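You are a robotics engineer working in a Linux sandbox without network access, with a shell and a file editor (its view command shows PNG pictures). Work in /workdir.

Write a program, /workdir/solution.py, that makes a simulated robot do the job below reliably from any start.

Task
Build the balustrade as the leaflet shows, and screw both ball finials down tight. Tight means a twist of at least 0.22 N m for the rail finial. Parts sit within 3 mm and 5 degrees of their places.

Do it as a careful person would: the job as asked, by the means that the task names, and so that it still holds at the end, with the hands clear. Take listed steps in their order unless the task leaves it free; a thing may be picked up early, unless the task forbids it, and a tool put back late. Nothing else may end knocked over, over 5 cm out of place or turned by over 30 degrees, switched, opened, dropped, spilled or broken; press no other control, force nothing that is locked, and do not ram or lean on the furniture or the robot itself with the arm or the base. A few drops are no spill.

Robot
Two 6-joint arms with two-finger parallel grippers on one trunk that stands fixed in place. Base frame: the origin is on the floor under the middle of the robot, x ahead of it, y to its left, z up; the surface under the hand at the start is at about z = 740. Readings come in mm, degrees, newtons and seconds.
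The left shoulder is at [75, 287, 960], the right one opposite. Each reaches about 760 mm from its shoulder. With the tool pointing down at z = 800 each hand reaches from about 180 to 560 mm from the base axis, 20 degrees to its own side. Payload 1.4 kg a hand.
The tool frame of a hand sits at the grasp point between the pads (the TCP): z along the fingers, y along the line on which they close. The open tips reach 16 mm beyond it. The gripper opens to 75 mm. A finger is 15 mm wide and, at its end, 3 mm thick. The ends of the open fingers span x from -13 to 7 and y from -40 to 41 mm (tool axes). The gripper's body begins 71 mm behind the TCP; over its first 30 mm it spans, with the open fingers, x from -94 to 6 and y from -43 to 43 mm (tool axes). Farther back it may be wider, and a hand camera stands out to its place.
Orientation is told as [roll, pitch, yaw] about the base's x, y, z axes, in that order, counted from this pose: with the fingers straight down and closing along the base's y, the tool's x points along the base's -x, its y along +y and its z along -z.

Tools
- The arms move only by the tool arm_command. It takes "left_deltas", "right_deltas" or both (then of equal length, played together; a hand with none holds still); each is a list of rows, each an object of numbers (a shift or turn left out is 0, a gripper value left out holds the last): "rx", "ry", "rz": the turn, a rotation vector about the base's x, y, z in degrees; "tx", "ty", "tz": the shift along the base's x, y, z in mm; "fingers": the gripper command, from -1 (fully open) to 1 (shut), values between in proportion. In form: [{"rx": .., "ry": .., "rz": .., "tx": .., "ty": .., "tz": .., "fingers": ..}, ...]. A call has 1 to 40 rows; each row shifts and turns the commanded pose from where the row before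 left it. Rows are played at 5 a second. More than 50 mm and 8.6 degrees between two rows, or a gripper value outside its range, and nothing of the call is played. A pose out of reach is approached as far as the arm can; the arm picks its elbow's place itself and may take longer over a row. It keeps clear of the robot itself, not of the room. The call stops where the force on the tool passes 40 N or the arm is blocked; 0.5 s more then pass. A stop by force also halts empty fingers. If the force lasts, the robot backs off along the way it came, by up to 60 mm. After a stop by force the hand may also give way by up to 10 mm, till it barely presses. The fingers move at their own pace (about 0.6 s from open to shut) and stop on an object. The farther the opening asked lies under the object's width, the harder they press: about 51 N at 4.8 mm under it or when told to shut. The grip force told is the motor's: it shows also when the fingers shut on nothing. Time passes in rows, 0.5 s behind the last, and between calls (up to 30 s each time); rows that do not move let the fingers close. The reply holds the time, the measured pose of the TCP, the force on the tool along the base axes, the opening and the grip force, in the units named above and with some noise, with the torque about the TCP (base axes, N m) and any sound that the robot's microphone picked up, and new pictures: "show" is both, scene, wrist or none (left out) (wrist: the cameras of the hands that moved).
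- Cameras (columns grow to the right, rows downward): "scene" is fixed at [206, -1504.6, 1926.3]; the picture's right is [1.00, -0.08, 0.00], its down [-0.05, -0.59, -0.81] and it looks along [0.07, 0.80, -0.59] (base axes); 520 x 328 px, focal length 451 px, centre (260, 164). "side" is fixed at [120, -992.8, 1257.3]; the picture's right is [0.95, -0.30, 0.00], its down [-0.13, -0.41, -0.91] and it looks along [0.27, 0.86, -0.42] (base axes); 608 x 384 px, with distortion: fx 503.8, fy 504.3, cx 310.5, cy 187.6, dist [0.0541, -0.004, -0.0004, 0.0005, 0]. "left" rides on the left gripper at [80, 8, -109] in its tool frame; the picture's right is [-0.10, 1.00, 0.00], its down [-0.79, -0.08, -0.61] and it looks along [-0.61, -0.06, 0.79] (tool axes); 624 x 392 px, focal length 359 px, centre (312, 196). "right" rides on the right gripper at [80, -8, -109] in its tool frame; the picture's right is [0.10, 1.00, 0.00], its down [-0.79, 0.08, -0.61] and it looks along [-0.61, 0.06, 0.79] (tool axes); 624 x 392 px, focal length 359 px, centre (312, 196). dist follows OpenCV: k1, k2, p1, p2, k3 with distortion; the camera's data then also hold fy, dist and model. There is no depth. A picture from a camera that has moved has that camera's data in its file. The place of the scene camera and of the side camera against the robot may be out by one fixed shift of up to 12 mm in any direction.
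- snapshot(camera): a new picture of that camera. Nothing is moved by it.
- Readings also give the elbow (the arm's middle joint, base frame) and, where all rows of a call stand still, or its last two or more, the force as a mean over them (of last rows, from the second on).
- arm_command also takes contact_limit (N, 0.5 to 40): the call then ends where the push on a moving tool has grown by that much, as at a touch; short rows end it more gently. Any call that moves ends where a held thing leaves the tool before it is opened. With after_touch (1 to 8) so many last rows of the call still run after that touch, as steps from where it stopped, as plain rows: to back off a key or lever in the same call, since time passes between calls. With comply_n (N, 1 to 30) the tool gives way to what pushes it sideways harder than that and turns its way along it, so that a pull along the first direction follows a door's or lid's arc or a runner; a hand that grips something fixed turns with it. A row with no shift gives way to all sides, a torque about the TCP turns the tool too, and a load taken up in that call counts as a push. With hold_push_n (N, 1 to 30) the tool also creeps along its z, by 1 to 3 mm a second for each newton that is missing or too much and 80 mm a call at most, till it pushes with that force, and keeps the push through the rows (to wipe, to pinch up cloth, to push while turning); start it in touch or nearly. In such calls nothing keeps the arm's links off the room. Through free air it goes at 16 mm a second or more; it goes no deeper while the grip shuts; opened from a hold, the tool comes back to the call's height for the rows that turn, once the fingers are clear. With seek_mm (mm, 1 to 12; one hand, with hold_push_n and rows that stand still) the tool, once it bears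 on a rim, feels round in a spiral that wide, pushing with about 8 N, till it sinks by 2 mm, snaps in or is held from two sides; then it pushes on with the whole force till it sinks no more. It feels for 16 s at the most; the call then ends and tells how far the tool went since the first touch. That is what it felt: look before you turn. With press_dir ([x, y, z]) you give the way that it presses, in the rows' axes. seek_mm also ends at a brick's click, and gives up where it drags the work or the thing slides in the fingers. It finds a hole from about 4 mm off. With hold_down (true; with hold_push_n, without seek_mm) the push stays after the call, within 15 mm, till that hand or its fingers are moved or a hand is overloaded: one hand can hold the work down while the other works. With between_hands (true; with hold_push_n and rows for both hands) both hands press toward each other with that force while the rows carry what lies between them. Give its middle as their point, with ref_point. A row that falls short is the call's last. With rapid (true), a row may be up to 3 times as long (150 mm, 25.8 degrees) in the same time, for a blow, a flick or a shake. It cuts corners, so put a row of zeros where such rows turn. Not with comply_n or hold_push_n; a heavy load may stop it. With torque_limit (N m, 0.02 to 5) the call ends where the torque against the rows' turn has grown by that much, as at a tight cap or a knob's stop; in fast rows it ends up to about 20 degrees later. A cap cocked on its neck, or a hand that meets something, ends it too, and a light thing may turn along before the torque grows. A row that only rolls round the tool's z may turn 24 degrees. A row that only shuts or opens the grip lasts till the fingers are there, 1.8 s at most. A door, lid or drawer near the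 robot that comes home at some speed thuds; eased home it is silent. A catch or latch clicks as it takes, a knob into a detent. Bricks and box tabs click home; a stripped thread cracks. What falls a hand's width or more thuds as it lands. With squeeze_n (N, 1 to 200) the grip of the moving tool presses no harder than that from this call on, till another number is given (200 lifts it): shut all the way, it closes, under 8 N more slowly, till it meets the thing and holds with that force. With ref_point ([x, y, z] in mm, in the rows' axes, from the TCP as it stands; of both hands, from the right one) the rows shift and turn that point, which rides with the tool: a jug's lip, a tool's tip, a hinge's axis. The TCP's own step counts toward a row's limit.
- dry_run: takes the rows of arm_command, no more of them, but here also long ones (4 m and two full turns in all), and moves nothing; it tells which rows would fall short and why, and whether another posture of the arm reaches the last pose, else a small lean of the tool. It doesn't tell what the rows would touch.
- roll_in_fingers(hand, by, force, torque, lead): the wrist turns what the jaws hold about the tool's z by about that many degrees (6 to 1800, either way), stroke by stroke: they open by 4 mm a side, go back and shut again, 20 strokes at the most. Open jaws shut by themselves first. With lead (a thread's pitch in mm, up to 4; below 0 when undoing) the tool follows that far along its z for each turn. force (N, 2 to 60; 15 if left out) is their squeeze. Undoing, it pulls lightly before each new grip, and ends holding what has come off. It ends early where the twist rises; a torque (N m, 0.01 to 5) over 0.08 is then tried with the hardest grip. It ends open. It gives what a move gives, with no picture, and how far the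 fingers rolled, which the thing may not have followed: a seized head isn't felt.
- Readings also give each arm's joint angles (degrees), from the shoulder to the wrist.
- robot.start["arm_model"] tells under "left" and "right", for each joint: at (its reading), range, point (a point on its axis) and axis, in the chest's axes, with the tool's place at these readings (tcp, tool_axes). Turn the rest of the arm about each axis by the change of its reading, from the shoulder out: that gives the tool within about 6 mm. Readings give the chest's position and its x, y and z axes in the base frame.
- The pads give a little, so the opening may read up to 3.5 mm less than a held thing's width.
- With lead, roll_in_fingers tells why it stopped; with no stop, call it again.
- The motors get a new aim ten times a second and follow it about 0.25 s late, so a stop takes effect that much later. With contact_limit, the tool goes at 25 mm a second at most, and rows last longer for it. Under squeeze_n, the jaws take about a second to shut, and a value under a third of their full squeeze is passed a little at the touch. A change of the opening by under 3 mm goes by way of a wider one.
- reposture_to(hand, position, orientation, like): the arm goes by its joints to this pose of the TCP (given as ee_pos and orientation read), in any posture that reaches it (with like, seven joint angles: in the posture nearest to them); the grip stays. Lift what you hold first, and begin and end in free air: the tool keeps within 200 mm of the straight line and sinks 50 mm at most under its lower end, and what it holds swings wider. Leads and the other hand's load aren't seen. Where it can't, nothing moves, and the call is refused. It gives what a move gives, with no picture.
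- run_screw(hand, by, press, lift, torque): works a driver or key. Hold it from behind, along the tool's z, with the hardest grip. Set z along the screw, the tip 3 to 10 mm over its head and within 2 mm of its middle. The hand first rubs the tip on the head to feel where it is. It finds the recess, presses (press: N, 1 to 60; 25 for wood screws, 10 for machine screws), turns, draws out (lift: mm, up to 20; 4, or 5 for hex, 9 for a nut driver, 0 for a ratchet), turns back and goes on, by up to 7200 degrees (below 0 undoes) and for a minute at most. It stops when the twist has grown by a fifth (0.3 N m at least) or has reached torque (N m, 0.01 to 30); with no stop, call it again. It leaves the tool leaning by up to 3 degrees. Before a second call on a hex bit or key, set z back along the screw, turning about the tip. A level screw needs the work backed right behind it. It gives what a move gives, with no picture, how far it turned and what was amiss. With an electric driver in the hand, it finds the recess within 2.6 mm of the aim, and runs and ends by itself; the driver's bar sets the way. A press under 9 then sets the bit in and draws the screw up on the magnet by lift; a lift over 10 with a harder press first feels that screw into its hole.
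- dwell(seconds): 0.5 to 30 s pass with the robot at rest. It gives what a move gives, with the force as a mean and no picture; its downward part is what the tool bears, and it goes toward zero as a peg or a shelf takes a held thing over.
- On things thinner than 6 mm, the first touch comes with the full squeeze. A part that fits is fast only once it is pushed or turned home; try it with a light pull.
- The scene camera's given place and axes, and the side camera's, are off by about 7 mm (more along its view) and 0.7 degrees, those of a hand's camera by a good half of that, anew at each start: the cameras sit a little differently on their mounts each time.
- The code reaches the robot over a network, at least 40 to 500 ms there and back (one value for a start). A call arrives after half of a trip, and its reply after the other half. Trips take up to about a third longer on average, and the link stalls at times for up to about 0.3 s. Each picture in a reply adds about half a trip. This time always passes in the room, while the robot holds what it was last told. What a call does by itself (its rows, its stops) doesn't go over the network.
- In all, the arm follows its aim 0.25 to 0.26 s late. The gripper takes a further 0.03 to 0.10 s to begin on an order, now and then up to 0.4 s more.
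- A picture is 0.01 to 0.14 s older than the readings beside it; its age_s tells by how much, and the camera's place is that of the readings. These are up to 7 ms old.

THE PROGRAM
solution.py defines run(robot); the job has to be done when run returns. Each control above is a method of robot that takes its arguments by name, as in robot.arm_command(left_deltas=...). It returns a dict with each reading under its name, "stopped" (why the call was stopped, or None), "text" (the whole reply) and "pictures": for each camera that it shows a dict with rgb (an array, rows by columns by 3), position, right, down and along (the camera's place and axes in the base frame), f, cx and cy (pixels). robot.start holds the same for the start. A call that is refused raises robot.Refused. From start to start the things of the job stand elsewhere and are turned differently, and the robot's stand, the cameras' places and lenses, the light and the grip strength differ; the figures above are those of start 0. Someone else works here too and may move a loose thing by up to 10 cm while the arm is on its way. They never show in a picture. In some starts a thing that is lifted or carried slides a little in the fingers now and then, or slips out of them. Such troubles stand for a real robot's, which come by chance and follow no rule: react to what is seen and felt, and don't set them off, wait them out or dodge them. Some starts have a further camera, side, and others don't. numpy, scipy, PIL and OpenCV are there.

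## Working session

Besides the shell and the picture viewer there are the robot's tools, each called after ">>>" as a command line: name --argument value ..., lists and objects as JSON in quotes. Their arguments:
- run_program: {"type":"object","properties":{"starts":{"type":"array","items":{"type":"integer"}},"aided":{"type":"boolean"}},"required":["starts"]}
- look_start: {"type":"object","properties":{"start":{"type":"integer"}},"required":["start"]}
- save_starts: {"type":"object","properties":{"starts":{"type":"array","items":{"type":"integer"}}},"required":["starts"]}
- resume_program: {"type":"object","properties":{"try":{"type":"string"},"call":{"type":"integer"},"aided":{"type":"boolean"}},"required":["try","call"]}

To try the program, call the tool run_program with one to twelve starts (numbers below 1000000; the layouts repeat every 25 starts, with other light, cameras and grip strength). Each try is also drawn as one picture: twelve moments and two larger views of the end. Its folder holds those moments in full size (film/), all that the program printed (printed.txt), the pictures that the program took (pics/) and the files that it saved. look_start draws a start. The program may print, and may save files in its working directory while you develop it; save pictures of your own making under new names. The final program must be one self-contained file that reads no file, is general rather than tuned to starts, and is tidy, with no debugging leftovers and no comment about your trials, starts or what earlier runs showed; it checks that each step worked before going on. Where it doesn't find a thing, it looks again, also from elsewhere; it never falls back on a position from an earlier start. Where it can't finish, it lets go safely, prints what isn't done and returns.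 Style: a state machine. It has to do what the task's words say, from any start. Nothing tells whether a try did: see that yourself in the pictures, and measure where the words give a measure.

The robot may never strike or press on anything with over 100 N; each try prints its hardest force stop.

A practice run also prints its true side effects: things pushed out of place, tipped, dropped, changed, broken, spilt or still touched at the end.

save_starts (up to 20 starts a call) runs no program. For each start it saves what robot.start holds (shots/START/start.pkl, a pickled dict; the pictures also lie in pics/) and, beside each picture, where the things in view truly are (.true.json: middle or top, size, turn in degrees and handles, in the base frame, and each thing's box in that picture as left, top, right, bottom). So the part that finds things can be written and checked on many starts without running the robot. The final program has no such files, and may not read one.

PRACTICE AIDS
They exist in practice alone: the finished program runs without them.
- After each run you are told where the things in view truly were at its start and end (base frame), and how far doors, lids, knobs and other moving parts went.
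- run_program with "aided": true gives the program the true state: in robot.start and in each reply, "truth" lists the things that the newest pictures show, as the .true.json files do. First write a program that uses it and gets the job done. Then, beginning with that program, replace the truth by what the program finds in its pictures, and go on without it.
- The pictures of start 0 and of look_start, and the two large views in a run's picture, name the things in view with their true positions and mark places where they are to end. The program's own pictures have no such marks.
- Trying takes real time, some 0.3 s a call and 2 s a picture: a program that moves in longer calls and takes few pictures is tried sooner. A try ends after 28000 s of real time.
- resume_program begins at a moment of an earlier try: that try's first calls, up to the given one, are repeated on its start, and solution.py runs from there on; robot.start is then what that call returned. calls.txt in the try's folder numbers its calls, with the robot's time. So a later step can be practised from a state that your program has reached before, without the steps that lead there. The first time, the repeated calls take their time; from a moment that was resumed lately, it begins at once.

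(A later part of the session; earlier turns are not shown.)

```bash
cd /workdir; cat src/50_eye.py src/60_chart.py
```

```text
# ---------------------------------------------------------------- finding things in a picture

SURFACES = ("other", "table", "board", "rest", "holder", "leaflet", "frame")
# What can be sighted, with the half size (mm) to which its crop is scaled. A tip is a rod's end, an eye a rail's hole.
SPANS = {"cover": 26, "sleeve": 25, "cup": 24, "bead": 21, "urn": 31, "collar": 19, "finial": 24,
         "tip": 15, "stud": 14, "shoulder": 20, "hole": 14, "eye": 21}
SHEET, SHEET_FOCAL = (368, 544), 359.4     # the finder sees each picture in stereographic projection


@dataclass(eq=False)
class Sighting:
    """A round part's middle, or a feature of a rod, the base or the rail, in the camera's axes."""
    kind: str
    ray: np.ndarray
    distance: float
    blur: float         # likely error, as a share of the thing's span
    axis: np.ndarray
    sense: float        # how surely the axis points to the part's top
    quality: float


def fold(x, n=2):
    count, rows, columns, _ = x.shape
    return x.reshape(count, rows // n, n, columns // n, n, -1).swapaxes(2, 3).reshape(count, rows // n, columns // n, -1)


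def unfold(x):
    count, rows, columns, _ = x.shape
    return x.reshape(count, rows, columns, 2, 2, -1).swapaxes(2, 3).reshape(count, 2 * rows, 2 * columns, -1)


def encode(pictures, n):
    """Log brightness and coarser hue, in cells of n x n pixels."""
    light = np.log(pictures + np.float32(12)) - np.float32(4.5)
    grey = fold(light @ np.full((3, 1), 1 / 3, np.float32), n)
    hue = fold(light) @ np.tile(np.float32([[2.5, -3], [0, 6], [-2.5, -3]]) / 4, (4, 1)) - np.float32([0.8, 0])
    return np.concatenate([3 * grey - 2.3 * grey.mean(3, keepdims=True), fold(hue, n // 2)], 3)


def softmax(x):
    odds = np.exp(x - x.max(-1, keepdims=True))
    return odds / odds.sum(-1, keepdims=True)


def sheet_grid(step):
    rows, columns = (np.arange((step - 1) / 2, size, step) - (size - 1) / 2 for size in SHEET)
    return np.stack(np.meshgrid(columns, rows), -1)


def sheet_rays(spots):
    spots = spots / (2 * SHEET_FOCAL)
    return unit(np.concatenate([2 * spots, 1 - np.sum(spots ** 2, -1, keepdims=True)], -1))


class Net:
    def __init__(self, name):
        self.layers = unpack_weights(name)

    def layer(self, name, x, stretch=1):
        weights, bias = self.layers[name]
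        if len(weights) == 1:
            return x @ weights[0] + bias
        _, rows, columns, _ = x.shape
        x = np.pad(x, ((0, 0), (stretch, stretch), (stretch, stretch), (0, 0)))
        return sum((x[:, tap // 3 * stretch:, tap % 3 * stretch:][:, :rows, :columns] @ weights[tap]
                    for tap in range(9)), bias)

    def rectified(self, name, x, stretch=1):
        return self.layer(name, np.maximum(x, 0), stretch)

    def block(self, name, x, stretch=1):
        return x + self.rectified(name + "2", self.rectified(name + "1", x, stretch), stretch)


class Finder(Net):
    """For each cell of 4 x 4 pixels: what it shows, and the middle and size of the thing that it belongs to."""

    def __call__(self, picture):
        fine = self.block("a", self.layer("stem", encode(picture[None], 4)))
        middle = self.block("b", self.layer("down1", fold(fine)))
        coarse = self.block("d", self.block("c", self.layer("down2", fold(middle))), 2)
        middle = self.block("e", middle + unfold(self.layer("up2", coarse)))
        answer = self.layer("out", self.block("f", fine + unfold(self.layer("up1", middle))))[0]
        return softmax(answer[..., :13]), 16 * answer[..., 13:15], 24 * np.exp(answer[..., 15])


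class Gauge(Net):
    """For each crop of 48 x 48 pixels: kind, shift of the middle, blur, size and axis of the thing in it."""

    def __call__(self, crops):
        x = self.rectified("a", self.layer("stem", encode(crops, 2)))
        x = self.block("c", self.layer("down2", fold(self.block("b", self.rectified("down1", fold(x))))))
        x = self.block("d", self.layer("gather", fold(self.rectified("down3", fold(x)), 3)))
        x = self.layer("out", x)[:, 0, 0]
        return (softmax(x[:, :13]), 0.2 * x[:, 13:15], 0.05 * np.exp(np.clip(x[:, 15], -2, 3)), 0.2 * x[:, 16],
                0.5 * x[:, 17:23][:, [[0, 3, 4], [3, 1, 5], [4, 5, 2]]], 0.5 * x[:, 23:26])


class Eye:
    """The finder proposes things; the gauge homes in on each, in crops that stand upright."""

    def __init__(self):
        self.finder, self.gauge = Finder("finder"), Gauge("gauge")
        rays = sheet_rays(sheet_grid(1))
        self.tangents = (rays[..., :2] / rays[..., 2:]).astype(np.float32)

    def candidates(self, view):
        """Rays and angular sizes of likely things. The view keeps the map of surfaces."""
        source = self.tangents * np.float32(view.focal) + view.lens()[:2, 2].astype(np.float32)
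        odds, shifts, sizes = self.finder(cv2.remap(view.rgb, source, None, cv2.INTER_LINEAR))
        rays = unit(np.dstack([*np.meshgrid(*(np.arange(n // 4) for n in view.rgb.shape[1::-1])),
                               np.ones(np.array(view.rgb.shape[:2]) // 4)]) @ np.linalg.inv(view.lens(4)).T)
        cells = (2 * SHEET_FOCAL * rays[..., :2] / (1 + rays[..., 2:]) + np.array(SHEET[::-1]) / 2) / 4 - 0.5
        view.surfaces = cv2.remap(odds, cells.astype(np.float32), None, cv2.INTER_LINEAR,
                                  borderMode=cv2.BORDER_REPLICATE)[..., :len(SURFACES)]
        shares = odds[..., len(SURFACES):].sum(2)
        voters = shares > 0.3
        spots, sizes, shares = (sheet_grid(4) + shifts)[voters], sizes[voters], shares[voters]
        groups, found = cKDTree(spots).query_ball_point(spots, 2 + 0.35 * sizes), []
        free = np.ones(len(spots), bool)
        for first in np.argsort([-shares[group].sum() for group in groups]):
            group = groups[first]
            if free[first] and shares[group].sum() > 1 + sizes[first] ** 2 / 400:
                spot, size = np.average(spots[group], 0, shares[group]), np.median(sizes[group])
                free &= norm(spots - spot) > 0.7 * size
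                ray = sheet_rays(spot)
                found.append((ray, size * (1 + ray[2]) / (2 * SHEET_FOCAL)))
        return found[:40]

    def measure(self, view, rays, sizes, up, mirror):
        """One pass of the gauge; all that it tells is turned into the camera's axes."""
        right = unit(np.cross(1e-4 * EX - up, rays))
        frames = np.stack([mirror * right, np.cross(rays, right), rays], 2)
        crops = []
        for frame, pitch in zip(frames, sizes / 34):
            warp = view.lens() @ frame @ [[pitch, 0, -47.5 * pitch], [0, pitch, -47.5 * pitch], [0, 0, 1]]
            crop = cv2.warpPerspective(view.rgb, warp, (96, 96), flags=cv2.WARP_INVERSE_MAP | cv2.INTER_LINEAR)
            crops.append(cv2.GaussianBlur(cv2.resize(crop, (48, 48), interpolation=cv2.INTER_AREA), (3, 3), 0.4))
        odds, shifts, blurs, growth, spreads, tops = self.gauge(np.array(crops))
        rays = unit(apply(frames, np.c_[shifts * sizes[:, None], np.ones(len(rays))]))
        return rays, sizes * np.exp(np.clip(growth, -0.5, 0.5)), odds, blurs, frames @ spreads @ inverse(frames), apply(frames, tops)

    def read(self, view, up, expected=()):
        """The sightings in a view; `expected` adds candidates where things are thought to be."""
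        candidates = self.candidates(view) + list(expected)
        if not candidates:
            return []
        rays, sizes = map(np.array, zip(*candidates))
        for mirror in (1, -1):
            rays, sizes, odds, *_ = self.measure(view, rays, sizes, up, mirror)
            keep = []
            for i in np.argsort(odds[:, 0]):
                if odds[i, 0] < 0.9 and all(norm(rays[keep] - rays[i]) > 0.15 * sizes[i]):
                    keep.append(i)
            if not keep:
                return []
            rays, sizes = rays[keep], sizes[keep]
        passes = [self.measure(view, rays, sizes, up, mirror) for mirror in (1, -1)]
        found = []
        for before, ray, size, odds, blur, spread, top in zip(rays, *(np.mean(pair, 0) for pair in zip(*passes))):
            kind = list(SPANS)[odds[1:].argmax()]
            blur = np.hypot(blur, norm(ray - before) / size / 2)
            axis = np.linalg.eigh(spread)[1][:, 2]
            quality = odds[1:].max() * min(1.0, 0.07 / blur) * min(1.0, size * view.focal / 12)
            found.append(Sighting(kind, unit(ray), SPANS[kind] / size, blur,
                                  axis * np.copysign(1, axis @ top), abs(axis @ top), quality))
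        found.sort(key=lambda sighting: -sighting.quality)
        return [s for i, s in enumerate(found) if s.quality > 0.3 and view.shows(s.ray, -5) and not any(
            norm(s.ray - better.ray) * s.distance < (0.6 if better.kind == s.kind else 0.2) * SPANS[s.kind]
            for better in found[:i])]


# ---------------------------------------------------------------- where things are

def standing_levels(kind):
    """Heights at which a sighted thing is found when it stands upright."""
    if kind in ROUND_KINDS:
        return [floor + SHAPES[kind].height / 2 for floor in (TABLE_Z, BOARD_Z)]
    return [TABLE_Z + offset[2] for feature, offset in BASE_FEATURES if feature == kind][:1]


@dataclass(eq=False)
class Mark:
    """A point that is followed from picture to picture. In a hand, its place and axis count in tool axes."""
    kind: str
    carrier: Arm = None
    credit: float = 0.0
    seen: int = -1          # number of the last picture that showed it
    levelled: bool = False
    spread: np.ndarray = field(default_factory=lambda: np.zeros((3, 3)))
    top: np.ndarray = field(default_factory=lambda: np.zeros(3))

    def vote(self, axis, sense, weight):
        self.spread = 0.9 * self.spread + weight * np.outer(axis, axis)
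        self.top = 0.9 * self.top + weight * sense * axis

    def axis(self):
        axis = np.linalg.eigh(self.spread)[1][:, 2]
        return axis * np.copysign(1, axis @ self.top)


class Chart:
    """A Kalman filter over both arms' build errors and all marks. The base is one mark: x, y and yaw."""

    def __init__(self, arms):
        self.arms, self.marks, self.pictures = arms, [], 0
        self.rough, self.started = True, 0      # whether this is a first pass, and how many marks were started
        self.postures = {arm: np.zeros(6) for arm in arms}
        self.state = np.tile(Build.USUAL, 2)
        self.doubt = np.diag(np.tile(Build.SPREAD, 2) ** 2)
        self.rebuild()

    def slot(self, owner):
        if isinstance(owner, Arm):
            return len(Build.USUAL) * self.arms.index(owner) + np.arange(len(Build.USUAL))
        return 2 * len(Build.USUAL) + 3 * self.marks.index(owner) + np.arange(3)

    def value(self, mark):
        return self.state[self.slot(mark)]

    def place(self, mark):
        if mark.carrier is None:
            return self.value(mark)
        place, axes = mark.carrier.pose()
        return place + axes @ self.value(mark)

    def sigma(self, mark):
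        return np.sqrt(np.diag(self.doubt)[self.slot(mark)])

    def of(self, *kinds):
        """Marks outside the hands, the most trusted first."""
        return sorted((m for m in self.marks if m.kind in kinds and m.carrier is None), key=lambda m: (-m.credit, -m.seen))

    def add(self, mark, value, sigma):
        self.marks.append(mark)
        self.started += 1
        self.state, self.doubt = np.r_[self.state, value], np.pad(self.doubt, (0, 3))
        self.doubt[self.slot(mark), self.slot(mark)] = np.square(sigma)
        return mark

    def loosen(self, marks, shift, twist=(0, 0, 0), pivot=np.zeros(3)):
        """The marks may have moved as one body: by this much along each axis, and by this much about the pivot."""
        moves = [riding(self.value(mark) - pivot) for mark in marks]
        moves = np.vstack([np.vstack([move[:2] * [1, 1, 0, 0, 0, 1], np.eye(6)[5]]) if mark.kind == "base" else move
                           for mark, move in zip(marks, moves)]) * np.r_[shift, twist]
        slots = np.ravel([self.slot(mark) for mark in marks])
        self.doubt[np.ix_(slots, slots)] += moves @ moves.T

    def drop(self, *marks):
        for mark in marks:
            if mark in self.marks:
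                keep = np.setdiff1d(np.arange(len(self.state)), self.slot(mark))
                self.state, self.doubt = self.state[keep], self.doubt[np.ix_(keep, keep)]
                self.marks.remove(mark)

    def features(self):
        """All that a picture may show: (mark, kind, offset on the base)."""
        return [(mark, kind, offset) for mark in self.marks
                for kind, offset in (BASE_FEATURES if mark.kind == "base" else [(mark.kind, None)])]

    def expected(self, view):
        """Rays and angular sizes of the features that should be in the picture."""
        place, axes = view.camera()
        seen = [((Base(self.value(mark)).point(offset[0], offset[2]) if mark.kind == "base" else self.place(mark)) - place) @ axes
                for mark, _, offset in self.features()]
        return [(unit(v), SPANS[kind] / norm(v)) for v, (_, kind, _) in zip(seen, self.features())
                if view.shows(v, 0) and 50 < norm(v) < 450]

    def linearise(self, view, state, pairs):
        """Misses (across the ray, and in log distance), their slopes and their noise for (sighting, feature) pairs."""
        builds = {arm: Build(arm.build.side, state[self.slot(arm)]) for arm in view.slopes}
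        eye, eye_axes = builds[view.arm].camera(view.joints, view.way)
        hands = {arm: build.tool(arm.joints, arm.leaning()) for arm, build in builds.items() if arm.held}
        misses, slopes, noises = [], [], []
        for sighting, (mark, _, offset) in pairs:
            slot, moves = self.slot(mark), np.zeros((3, len(state)))
            point, moves[:, slot] = state[slot], np.eye(3)
            if mark.kind == "base":
                lever = about(2, point[2]) @ offset
                point, moves[:, slot[2]] = np.r_[point[:2], TABLE_Z] + lever, riding(lever)[:, 5]
            elif mark.carrier:
                hand, moves[:, slot] = hands[mark.carrier]
                point = hand + moves[:, slot] @ point
                moves[:, self.slot(mark.carrier)] = riding(point - hand) @ view.slopes[mark.carrier][0]
            moves[:, self.slot(view.arm)] -= riding(point - eye) @ view.slopes[view.arm][1]
            seen = (point - eye) @ eye_axes
            across, distance = turn_onto(sighting.ray)[:, :2].T, norm(seen)
            misses.append(np.r_[-across @ seen / distance, np.log(sighting.distance / distance)])
            slopes.append(np.vstack([across - np.outer(across @ seen, seen) / distance ** 2, seen / distance]) @ eye_axes.T @ moves / distance)
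            bearing = np.hypot(sighting.blur * SPANS[sighting.kind], 0.25) / sighting.distance
            noises.append([bearing, bearing, 0.015 + 0.8 * sighting.blur])
        return np.ravel(misses), np.vstack(slopes), np.ravel(noises) ** 2

    def pair_up(self, view, sightings):
        """The likeliest set of pairs: each match narrows down where the other things should appear."""
        pairs = [(s, feature) for s in sightings for feature in self.features() if feature[1] == s.kind]
        if not pairs:
            return []
        misses, slopes, noises = self.linearise(view, self.state, pairs)
        every = np.arange(len(pairs))

        def gains(misses, spread):
            blocks, each = spread.reshape(len(pairs), 3, -1, 3)[every, :, every], misses.reshape(-1, 3)
            surprise = np.sum(each * np.linalg.solve(blocks, each[..., None])[..., 0], 1)
            return np.where(np.abs(each).max(1) < 0.5, -0.5 * (surprise + np.linalg.slogdet(blocks + 1e-12 * np.eye(3))[1]) - 1, -1)

        def follow_from(first, misses, spread):
            chosen, total, free = [], 0.0, np.ones(len(pairs), bool)
            while (gain := gains(misses, spread)[first]) > 0 and free[first]:
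                chosen, total = chosen + [pairs[first]], total + gain
                free &= [s is not pairs[first][0] and (f[0] is not pairs[first][1][0] or f[2] is not pairs[first][1][2]) for s, f in pairs]
                rows = 3 * first + np.arange(3)
                pull = np.linalg.solve(spread[np.ix_(rows, rows)], spread[rows]).T
                misses, spread = misses - pull @ misses[rows], spread - pull @ spread[rows] + np.diag(np.isin(np.arange(len(misses)), rows))
                first = np.argmax(np.where(free, gains(misses, spread), -9))
            return total, chosen

        spread = slopes @ self.doubt @ slopes.T + 2 * np.diag(noises)
        return max((follow_from(first, misses, spread) for first in np.argsort(-gains(misses, spread))[:6]),
                   key=lambda outcome: outcome[0])[1]

    def absorb(self, view, sightings):
        """Takes in a picture: corrects builds and marks, starts new marks and discredits those that are gone."""
        self.pictures += 1
        postures = {arm: arm.joints for arm in self.arms if arm.held} | {view.arm: view.joints}
        self.age(postures)
        view.slopes = {arm: arm.build.slopes(joints) for arm, joints in postures.items()}
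        pairs = self.pair_up(view, sightings)
        place, axes = view.camera()
        for sighting in sightings:
            point = place + axes @ sighting.ray * sighting.distance
            if (sighting.quality > 0.5 and all(sighting is not paired for paired, _ in pairs) and sighting.distance < 800
                    and abs(point[2] - 860) < 135 + 0.12 * sighting.distance and norm(point[:2]) < 950
                    and not any(mark.carrier and mark.kind == sighting.kind and norm(self.place(mark) - point) < 45
                                for mark in self.marks)):
                mark = self.add(Mark(sighting.kind), point, 100)
                pairs.append((sighting, (mark, mark.kind, None)))
        if pairs:
            self.correct(view, pairs)
        axes = view.camera()[1]
        for sighting, (mark, _, _) in pairs:
            mark.credit, mark.seen = min(mark.credit + sighting.quality, 3.0), self.pictures
            axis = axes @ sighting.axis @ (mark.carrier.pose()[1] if mark.carrier else np.eye(3))
            mark.vote(axis, sighting.sense, sighting.quality * (0.03 / sighting.blur) ** 2)
            self.level(mark)
        self.rebuild()
        self.discredit(view, sightings)
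        self.find_base()

    def age(self, postures):
        """All drifts a little from picture to picture, and an arm's passing offsets fade as it moves."""
        for arm, joints in postures.items():
            slot, kept = self.slot(arm)[24:], 0.93 * np.exp(-np.abs(joints - self.postures[arm]).max() / 20)
            self.postures[arm] = joints
            self.state[slot] *= kept
            self.doubt[slot] *= kept
            self.doubt[:, slot] *= kept
            self.doubt[slot, slot] += (1 - kept ** 2) * Build.SPREAD[24:] ** 2
        drifts = [[0.08, 0.08, 0.02 if mark.levelled or mark.kind == "base" else 0.08] for mark in self.marks]
        self.doubt += np.diag(np.r_[np.tile(0.008 * Build.SPREAD, 2), np.ravel(drifts)] ** 2)
        self.rebuild()

    def rebuild(self):
        for arm in self.arms:
            arm.build = Build(arm.build.side, self.state[self.slot(arm)])

    def correct(self, view, pairs):
        state = self.state
        for round_ in range(3):
            misses, slopes, noises = self.linearise(view, state, pairs)
            if round_:
                noises = noises * np.repeat(np.maximum(1, np.sum((misses ** 2 / noises).reshape(-1, 3), 1) / 5), 3)
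            gain = np.linalg.solve(slopes @ self.doubt @ slopes.T + np.diag(noises), slopes @ self.doubt).T
            state = self.state + gain @ (misses + slopes @ (state - self.state))
        doubt = self.doubt - gain @ slopes @ self.doubt
        self.state, self.doubt = state, (doubt + doubt.T) / 2
        self.rebuild()

    def level(self, mark):
        """Pins an upright thing's height, once only one of its usual heights fits."""
        if self.rough or mark.levelled or mark.carrier or (mark.kind in ROUND_KINDS and abs(mark.axis()[2]) < 0.985):
            return
        slot = self.slot(mark)[2]
        height, sigma = self.state[slot], self.sigma(mark)[2]
        fitting = [z for z in standing_levels(mark.kind) if abs(z - height) < 2.5 * sigma + 1]
        if len(fitting) == 1 and (sigma < 2 or mark.kind not in ROUND_KINDS):
            gain = self.doubt[slot] / (sigma ** 2 + 0.1)
            self.state, self.doubt = self.state + gain * (fitting[0] - height), self.doubt - np.outer(gain, self.doubt[slot])
            mark.levelled = True

    def discredit(self, view, sightings):
        """A mark loses credit where the picture shows bare furniture, or another thing, in its place."""
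        place, axes = view.camera()
        for mark in self.of(*SPANS):
            point = self.value(mark)
            seen = (point - place) @ axes
            if mark.seen == self.pictures or not view.shows(seen, 15) or norm(seen) > 600:
                continue
            bare = view.bare_at(point - 10 * mark.axis() * (mark.kind in ("tip", "stud", "shoulder")))
            taken = any(norm(np.cross(seen, s.ray)) < 0.7 * SPANS[mark.kind] and s.quality > 0.7
                        and abs(s.distance - norm(seen)) < 0.15 * norm(seen) for s in sightings)
            if self.sigma(mark).max() < 12 + 0.02 * norm(seen) and (bare or taken):
                mark.credit -= min(1.6, 350 / norm(seen)) * (1 if bare else 0.6)
                if mark.credit <= 0:
                    self.drop(mark)

    def find_base(self):
        """Joins stray holes, shoulders and studs into a base, which replaces an earlier one."""
        strays, old = self.of("hole", "shoulder", "stud"), self.of("base")
        if len(strays) < 3:
            return
        points = np.array([self.value(mark)[:2] for mark in strays])
        guesses = np.array([(i, offset[0]) for i, mark in enumerate(strays) for kind, offset in BASE_FEATURES if kind == mark.kind])
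        index, along = guesses[:, 0].astype(int), guesses[:, 1]
        a, b = np.nonzero((along[:, None] > along) & (index[:, None] != index))
        ways = unit(points[index[a]] - points[index[b]])
        centres = (points[index[a]] + points[index[b]] - ways * (along[a] + along[b])[:, None]) / 2
        fits = norm(centres[:, None] + ways[:, None] * along[:, None] - points[index]) < 9
        scores = fits @ [min(strays[i].credit, 1.5) for i in index] * fits[np.arange(len(a)), a]
        if len(a) and scores.max() > 2.6 and all(self.pictures > mark.seen for mark in old):
            best = scores.argmax()
            yaw = self.value(old[0])[2] if old else 0
            yaw += (heading(ways[best]) - yaw + 90) % 180 - 90
            if not old or max(strays[i].seen for i in index[fits[best]]) == self.pictures:
                sigma = 3 + 2 * min(self.sigma(strays[i]).max() for i in index[fits[best]])
                self.drop(*old, *strays)
                self.add(Mark("base", credit=3.0, seen=self.pictures), np.r_[centres[best], yaw], [sigma, sigma, 4])

    def start_over(self):
        """Keeps the estimates as first guesses only, so that pictures taken before calibration can be taken in anew."""
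        self.rough = False
        self.drop(*[mark for mark in self.marks if mark.credit < 1.2])
        self.doubt = np.diag(np.r_[np.tile(Build.SPREAD, 2), np.full(3 * len(self.marks), 8.0)] ** 2)
        for mark in self.marks:
            mark.credit = 0.1
        self.rebuild()
```

```bash
cd /workdir; cat src/62_floor.py dev.py; sed -n 1,200p nn.py | grep -n "def \|class " ; grep -n "QUANT" -A6 train.py | head -60; ls -la net
```

```text
# ---------------------------------------------------------------- the furniture

@dataclass(frozen=True)
class Piece:
    """A surface as seen from above: its level, and what each of SURFACES, seen through that level, says of it."""
    level: float
    votes: tuple
    half: tuple = ()
    count: int = 0


PIECES = {"table": Piece(TABLE_Z, (-0.1, 1, -1, -1, -1, -1, -1)),
          "board": Piece(BOARD_Z, (-0.02, -2, 1, -0.5, 0, -0.2, 0), (148.5, 114), 2),
          "rest": Piece(BOARD_Z, (-0.02, -2, -1, 1, 0, -0.2, 0), (25, 120), 1),
          "holder": Piece(779.0, (-0.02, -2, -2, -1, 1, -0.2, 0), (18, 85), 1),
          "leaflet": Piece(760.0, (-0.02, -2, -2, -1, 0, 1, 0), (20, 210), 1)}     # the strip behind its lower edge


class Floor:
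    """The bench from above: for each surface, how well the pictures agree that it lies in each cell."""

    CELL, SHEET = 4.0, 540
    GRID = np.dstack(np.meshgrid(np.arange(-160, 1000, CELL), np.arange(-900, 900, CELL))).astype(np.float32)

    def __init__(self):
        self.tallies = {surface: np.zeros((2,) + self.GRID.shape[:2], np.float32) for surface in PIECES}
        self.searched = np.zeros(self.GRID.shape[:2], bool)     # seen to be bare since a part went missing

    def absorb(self, view):
        place, axes = view.camera()
        x, y = np.moveaxis(self.GRID - place[:2].astype(np.float32), -1, 0)
        nearness = 200 ** 2 / (x * x + y * y + float(place[2] - BOARD_Z) ** 2 + 150 ** 2)
        nearness *= x * float(axes[0, 2]) + y * float(axes[1, 2]) + float((BOARD_Z - place[2]) * axes[2, 2]) > 40

        def from_above(picture, level):
            warp = view.lens(4) @ axes.T @ np.c_[self.CELL * EX, self.CELL * EY, np.r_[self.GRID[0, 0], level] - place]
            return cv2.warpPerspective(picture, warp, x.shape[::-1], flags=cv2.WARP_INVERSE_MAP | cv2.INTER_LINEAR)

        for surface, piece in PIECES.items():
            votes = nearness * from_above(view.surfaces @ np.float32(piece.votes), piece.level)
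            self.tallies[surface] = self.tallies[surface] / (1 + 0.4 * np.abs(votes)) + [votes, np.abs(votes)]
        self.searched |= (from_above(view.bareness(), BOARD_Z - 5) > 0.7) & (nearness > 0.12)

    def evidence(self, surface):
        return self.tallies[surface][0] / (self.tallies[surface][1] + 0.03)

    def fit(self, surface):
        """The poses (x, y, yaw) at which such pieces best fill their places, with bare bench before and beside them."""
        piece, evidence, poses = PIECES[surface], self.evidence(surface), []
        size = np.round(2 * np.array(piece.half) / self.CELL).astype(int)
        middle = np.array(evidence.shape[::-1]) / 2

        def best_at(yaw):
            axes = about(2, yaw)[:2, :2]
            warp = np.c_[axes, middle - axes @ np.full(2, self.SHEET / 2)]
            sheet = cv2.warpAffine(evidence, warp, (self.SHEET,) * 2, flags=cv2.WARP_INVERSE_MAP | cv2.INTER_LINEAR)
            inner = cv2.boxFilter(sheet, -1, size, anchor=(0, 0), normalize=False)
            outer = cv2.boxFilter(sheet, -1, size + [4, 8], anchor=(4, 4), normalize=False)
            shown = cv2.boxFilter(np.maximum(sheet, 0), -1, size, anchor=(0, 0)) > 0.04
            _, score, _, corner = cv2.minMaxLoc(np.where(shown, 2 * inner - outer, -np.inf))
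            return score, *(self.GRID[0, 0] + self.CELL * (warp @ np.r_[corner + (size - 1) / 2, 1])), yaw

        for _ in range(piece.count):
            best = max(map(best_at, np.arange(-60, 120, 4.0)))
            for step in (2, 1, 0.5):
                best = max(best, best_at(best[3] - step), best_at(best[3] + step))
            if best[0] > -size.prod():
                poses.append(np.array(best[1:]))
                evidence[(np.abs((self.GRID - best[1:3]) @ about(2, best[3])[:2, :2]) < piece.half).all(-1)] = -1
        return poses

    def bare_spots(self):
        """Points of the table and the boards with bare surface all around."""
        spots = []
        for surface in ("table", "board"):
            bare = cv2.erode((self.evidence(surface) > 0.5).astype(np.uint8), np.ones((15, 15)))[::5, ::5] > 0
            spots.append(np.c_[self.GRID[::5, ::5][bare], np.full(bare.sum(), PIECES[surface].level)])
        return np.vstack(spots)

    def hiding_places(self):
        """Points on or beside the known bench where a part could still lie unseen."""
        bench = np.maximum(self.evidence("table"), self.evidence("board")) > 0.5
        near = cv2.blur(bench.astype(np.float32), (61, 61)) > 0.2
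        unseen = cv2.erode((near & ~self.searched).astype(np.uint8), np.ones((3, 3)))[::2, ::2] > 0
        return np.c_[self.GRID[::2, ::2][unseen], np.full(unseen.sum(), BOARD_Z + 10)]

    def give_up_around(self, point):
        self.searched |= norm(self.GRID - point[:2]) < 90


def furniture(surface, pose):
    """The solids of a piece at a pose, with some allowance for the pose's error."""
    axes, foot = about(2, pose[2]), np.r_[pose[:2], TABLE_Z]
    boxes = {"board": [([0, 0, 7.5], (151, 116.5, 7.5), 0)],
             "rest": [([0, 0, 6], (28, 135, 6.5), 0)] + [([0, y, 11], (28, 28, 11), 0) for y in (-90, 90)],
             "holder": [([0, 0, 27], (20, 88, 12), 0)],
             "leaflet": [([42, 0, 132], (156, 218, 8), 61.5), ([130, 0, 65], (85, 218, 65), 0)]}[surface]
    return [Solid(foot + axes @ centre, half, 0, axes @ about(1, -slope)) for centre, half, slope in boxes]


import pickle,os,time
np.set_printoptions(precision=1,suppress=True,linewidth=150)
class Rec:
    def __init__(s,robot): s.r=robot;s.start=robot.start;s.Refused=robot.Refused;s.log=[('start',{},{k:v for k,v in robot.start.items() if k!='pictures'})];s.last=robot.start;s.arms=[]
    def __getattr__(s,n):
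        def f(**k):
            r=getattr(s.r,n)(**k)
            q=dict(r);q['pictures']={h:{a:b for a,b in p.items() if a!='rgb'} for h,p in (r.get('pictures') or {}).items()}
            kk={a:(len(b) if 'deltas' in a else b) for a,b in k.items()};kk['cmd']={a.name:a.command.copy() for a in s.arms}
            s.log.append((n,kk,q))
            if 'clock' in r: s.last=r
            return r
        return f
    def save(s): pickle.dump(s.log,open('log.pkl','wb'))
def truth_solids(T):
    S=[Solid(np.array([400,0,700.]),(900,1200,62))]
    for t in T:
        c=np.array(t['centre']);s=np.array(t['size']);A=about(2,t['yaw'])
        if 'base' in t['name']:
            S+=[Solid(c*FLAT+760*UP,(158,65,20),0,A)]+[cylinder(c+A@[x,0,0],12,209) for x in(-126,126)]
        elif 'top rail' in t['name']: S.append(Solid(c,s/2,0,A))
        elif 'plain' in t['name']: S+=[cylinder(c,8,164),cylinder(c*FLAT+775*UP,45,40)]
        else: S.append(cylinder(c,30,s.max()))
    # leaflet: beyond the right-hand board
    rods=np.mean([t['centre'] for t in T if 'plain' in t['name']],0);A=about(2,45 if rods[1]>500 else 0)
    S.append(Solid(rods*FLAT+A@[185,-706,850],(175,235,35),0,A@about(1,-61)))
    S.append(Solid(rods*FLAT+A@[470,-300,1000],(100,1500,500),0,A))
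    return S
8:def s2d(x,n=2): b,h,w,c=x.shape;return x.reshape(b,h//n,n,w//n,n,c).swapaxes(2,3).reshape(b,h//n,w//n,n*n*c)
9:def d2s(x,n=2): b,h,w,c=x.shape;return x.reshape(b,h,w,n,n,c//n//n).swapaxes(2,3).reshape(b,n*h,n*w,-1)
10:def pad(x,d,relu=False):
15:def acc(W,X,offs,M,Y):
20:class Net:
22:    def size(c): return sum(int(np.prod(s))+s[2] for s in c.SH.values())
24:    def split(c,v):
29:    def init(c,v):
32:    def __init__(s,v): s.P=s.split(v);s.S={};s.g=np.zeros(len(v),f4);s.G=s.split(s.g)
33:    def refresh(s): s.T={k:np.ascontiguousarray(w.transpose(0,2,1)) for k,(w,b) in s.P.items()}
34:    def conv(s,k,x,d=1,relu=True):
39:    def back(s,k,g,need=True):
49:    def res(s,k,x,d=1): return x+s.conv(k+'2',s.conv(k+'1',x,d),d)
50:    def bres(s,k,g): return g+s.back(k+'1',s.back(k+'2',g))
51:def encode(L,n=4):
55:def spoil(im,r):
63:def boosts(f):
65:def odd(t,up): return t[0]<17 and abs(t[4:7]@up-(1 if t[0]<16 else np.sign(t[4:7]@up)))>.03
66:class Data:
67:    def __init__(s,files):
76:    def read(s,e):
78:    def crop(s,r,n):
84:        def src(g):
94:class Finder(Net):
97:    def forward(s,x):
100:    def backward(s,g):
104:    def batch(s,D,r,t,st):
120:class Patches:
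121:    def __init__(s,names):
124:    def read(s,i): return cv2.imdecode(np.frombuffer(os.pread(s.fd[i],s.I['n'][i],s.I['at'][i]),'B'),cv2.IMREAD_COLOR_RGB)
125:    def crops(s,r,n):
134:class Gauge(Net):
136:    def forward(s,x):
139:    def backward(s,g):
142:    def batch(s,D,r,t,st):
1:"""train.py Finder|Gauge out minutes lr [from] ; env DATA (globs), BOOST (dict), PROCS, QUANT (step as share of a layer's spread)"""
2-from nn import *
3-import multiprocessing as mp,collections
4:N=globals()[sys.argv[1]];out,mins,lr=sys.argv[2],float(sys.argv[3]),float(sys.argv[4]);Q=float(os.environ.get('QUANT',0));SIZE=N.size();split=N.split
5-D=N.data(sorted(f[:-3] for g in os.environ.get('DATA','lab/*.ix').split() for f in glob.glob(g)));print(len(D.I),'items',SIZE,'weights',flush=True)
6-sh=np.frombuffer(mp.RawArray('f',4*SIZE),f4).reshape(4,SIZE);V,M,S,EMA=sh;steps=mp.RawValue('i',0);lock=mp.Lock()
7-if len(sys.argv)>5: V[:]=np.load(sys.argv[5])
8-else: N.init(V)
9-EMA[:]=V;t0=time.time()
10-def ortho(A):
total 7988
drwxr-xr-x  2 agent agent    4096 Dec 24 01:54 .
drwxr-xr-x 11 agent agent    4096 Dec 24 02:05 ..
-rw-r--r--  1 agent agent  967616 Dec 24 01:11 f1.npy
-rw-r--r--  1 agent agent     960 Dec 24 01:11 f1.txt
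-rw-r--r--  1 agent agent     961 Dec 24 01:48 f2.log
-rw-r--r--  1 agent agent  967616 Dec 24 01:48 f2.npy
lrwxrwxrwx  1 agent agent       6 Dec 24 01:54 finder.npy -> f2.npy
-rw-r--r--  1 agent agent  999680 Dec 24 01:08 g1.npy
-rw-r--r--  1 agent agent    1140 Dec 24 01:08 g1.txt
-rw-r--r--  1 agent agent    1149 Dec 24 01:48 g2.log
-rw-r--r--  1 agent agent  999680 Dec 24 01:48 g2.npy
lrwxrwxrwx  1 agent agent       6 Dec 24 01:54 gauge.npy -> g2.npy
-rw-r--r--  1 agent agent 1397056 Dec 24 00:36 r1.npy
-rw-r--r--  1 agent agent    1874 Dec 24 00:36 r1.txt
-rw-r--r--  1 agent agent 1397056 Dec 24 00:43 x1.npy
-rw-r--r--  1 agent agent 1397056 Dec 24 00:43 x2.npy
```

```bash
cd /workdir; sed -n 20,32p nn.py; sed -n 94,96p nn.py; sed -n 134,135p nn.py; sed -n 10,60p train.py; cat /tmp/go.sh; cat off.py | head -40
```

```text
class Net:
    @classmethod
    def size(c): return sum(int(np.prod(s))+s[2] for s in c.SH.values())
    @classmethod
    def split(c,v):
        o={};i=0
        for k,s in c.SH.items(): n=int(np.prod(s));o[k]=(v[i:i+n].reshape(s),v[i+n:i+n+s[2]]);i+=n+s[2]
        return o
    @classmethod
    def init(c,v):
        r=np.random.default_rng(0)
        for k,(w,b) in c.split(v).items(): w[:]=r.normal(size=w.shape)*np.sqrt(2/w.shape[0]/w.shape[1])*(.2 if k[1:]=='2' or k=='out' else .6 if k[:2] in('up','sk') else 1);b[:]=0
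    def __init__(s,v): s.P=s.split(v);s.S={};s.g=np.zeros(len(v),f4);s.G=s.split(s.g)
class Finder(Net):
    SH={'stem':(9,24,32),'a1':(9,32,32),'a2':(9,32,32),'down1':(1,128,48),'b1':(9,48,48),'b2':(9,48,48),'down2':(1,192,48),'c1':(9,48,48),'c2':(9,48,48),'d1':(9,48,48),'d2':(9,48,48),
     'up2':(1,48,192),'e1':(9,48,48),'e2':(9,48,48),'up1':(1,48,128),'f1':(9,32,32),'f2':(9,32,32),'out':(1,32,16)}
class Gauge(Net):
    SH={'stem':(9,6,32),'a':(9,32,32),'down1':(1,128,48),'b1':(9,48,48),'b2':(9,48,48),'down2':(1,192,64),'c1':(9,64,64),'c2':(9,64,64),'down3':(1,256,48),'gather':(1,432,128),'d1':(1,128,128),'d2':(1,128,128),'out':(1,128,32)}
def ortho(A):
    T=A.shape[0]<A.shape[1];A=(A.T if T else A)/(np.linalg.norm(A)+1e-12)
    for _ in range(5): B=A.T@A;A=3.4445*A+A@(-4.775*B+2.0315*B@B)
    return A.T if T else A
def quantised(v):
    v=v.copy()
    for k,(w,b) in split(v).items(): s=w.std()*Q*(.15 if k in('stem','out') else .5 if len(w)==1 else 1);w[:]=np.round(w/s)*s
    return v
def work(n):
    os.nice(10);r=np.random.default_rng([n,int(t0)]);W=V.copy();net=N(W);st=collections.defaultdict(lambda:np.zeros(2));last=time.time();U=np.zeros(SIZE,f4);gn=None
    while (t:=(time.time()-t0)/60/mins)<1:
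        W[:]=quantised(V) if Q else V;net.refresh();net.g[:]=0;net.batch(D,r,t,st);g=net.g;a=float(np.linalg.norm(g));gn=gn or a
        if not np.isfinite(a): continue
        g/=max(a/1.5,gn);gn=.98*gn+.02*min(a,3*gn)
        with lock:
            steps.value+=1;k=steps.value;M[:]=.9*M+.1*g;S[:]=.99*S+.01*g*g
        rate=lr*min(k/100,(1-t)+.005);U[:]=.9*M+.1*g;A=split(U/(np.sqrt(S/(1-.99**k))+1e-9));P=split(V)
        for key,(w,b) in split(U).items():
            b[:]=.5*A[key][1]
            if key=='out': w[:]=.25*A[key][0]
            else: w[:]=ortho(w.reshape(-1,w.shape[2])).reshape(w.shape)*(.2*max(w.shape[0]*w.shape[1],w.shape[2])**.5)+.04*P[key][0]
        with lock: V[:]-=rate*U;EMA[:]+=.01*(V-EMA)
        if n==0 and time.time()-last>max(59,mins*4-2):
            last=time.time();print('%.0f min step %d'%(t*mins,k),*('%s %.4f'%(a,b[0]/b[1]) for a,b in st.items()),flush=True);st.clear();np.save(out,V if Q else EMA)
ps=[mp.get_context('fork').Process(target=work,args=(n,)) for n in range(int(os.environ.get('PROCS',2)))]
[p.start() for p in ps];[p.join() for p in ps];np.save(out,V if Q else EMA);print('done',steps.value)
cd /workdir
half(){ python3 label.py "$@"; for f in "$@"; do python3 pack.py ${f%.an}.lb; HARD=1 python3 patch.py ${f%.an}.ix; done; }
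L=($(ls lab/*.an)); half ${L[@]:0:13} & half ${L[@]:13}; wait
PROCS=1 python3 train.py Gauge net/g2.npy 30 0.003 net/g1.npy > net/g2.log 2>&1 &
PROCS=1 python3 train.py Finder net/f2.npy 30 0.003 net/f1.npy > net/f2.log 2>&1; wait
"""offline helpers: load a run, SIFT on rectified views, bundle adjustment"""
import pickle,glob,json,sys,os,time
exec(open('/workdir/old/10_geometry.py').read()+open('/workdir/old/20_kinematics.py').read())
import scipy.sparse as sp
np.set_printoptions(precision=2,suppress=True,linewidth=170)
F=359.4;C=np.array([311.5,195.5]);K=np.array([[F,0,C[0]],[0,F,C[1]],[0,0,1]])
def load(run):
    files={h:sorted(glob.glob(f'{run}/pics/*_{h}.png'),key=lambda f:int(os.path.basename(f).split('_')[0])) for h in SIDES};V=[];cnt={h:0 for h in SIDES}
    for i,(n,k,r) in enumerate(pickle.load(open(run+'/log.pkl','rb'))):
        for h in SIDES:
            if n=='start' or h in r.get('pictures',{}):
                j=read_joints(r,h);f=files[h][cnt[h]];cnt[h]+=1
                way=np.clip((k['cmd'][h]-j)/.5,-1,1) if 'cmd' in k else np.zeros(6)
                o='left' if h=='right' else 'right'
                V.append(dict(h=h,file=f,j=j,way=way,gap=r[h+'_finger_gap'],truth=r.get('truth'),call=i,oj=read_joints(r,o),ogap=r[o+'_finger_gap'],note=k.get('note'),focal=json.load(open(f[:-3]+'json'))['f']))
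    return V
def poses(V,E):
    c=np.zeros((len(V),3));R=np.zeros((len(V),3,3))
    for a,h in enumerate(SIDES):
        I=[i for i,v in enumerate(V) if v['h']==h]
        c[I],R[I]=Build(SIDES[h],E[a]).camera(np.array([V[i]['j'] for i in I]),np.array([V[i]['way'] for i in I]))
    return c,R
def proj(c,R,X):
    d=(X-c)@R
    return d[...,:2]/d[...,2:]*F+C
def hand_mask(v,grow=14):
    f=FINGER_BALLS+[0,v['gap']/2,0,0];B=Build(SIDES[v['h']]);m=np.zeros((392,624),'B')
    for g in(f,f*[1,-1,1,1],PALM_BALLS[:20]):
        d=(g[:,:3]-B.camera_place)@B.camera_axes;u=d[:,:2]/d[:,2:]*F+C;r=g[:,3]/d[:,2]*F
        a=np.linspace(0,6.28,9)[:,None,None];P=(u+r[:,None]*np.concatenate([np.cos(a),np.sin(a)],2)).reshape(-1,2)
        cv2.fillConvexPoly(m,cv2.convexHull(P.astype('i')),1)
    return cv2.dilate(m,np.ones((2*grow+1,)*2))
SIFT=cv2.SIFT_create(0,contrastThreshold=0.012,edgeThreshold=12)
def features(v,c,R):
    g=np.log(cv2.imread(v['file']).astype('f').mean(2)+8);g=np.clip(128+420*(g-cv2.GaussianBlur(g,(0,0),14)),0,255).astype('B');ok=1-hand_mask(v)
    yy,xx=np.mgrid[4:392:8,4:624:8];d=np.stack([(xx-C[0])/F,(yy-C[1])/F,np.ones(xx.shape)],-1)@R.T
    t=(747-c[2])/np.minimum(d[...,2],-1e-3);P=c+d*t[...,None];good=(t*norm(d)<750)&(-d[...,2]/norm(d)>.3)&(ok[yy,xx]>0)&(P[...,0]>-100)&(P[...,0]<950)
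    if good.sum()<30: return np.zeros((0,2)),np.zeros((0,128),'f'),np.zeros(0)
    S=float(np.clip(np.percentile(t[good],30)/F,.5,1.2));lo=P[good].min(0)[:2]-8;hi=P[good].max(0)[:2]+8;size=tuple(np.minimum((hi-lo)/S,1400).astype(int))
    H=K@R.T@(np.array([[S,0,lo[0]],[0,S,lo[1]],[0,0,747.]])-np.outer(c,[0,0,1]))
```

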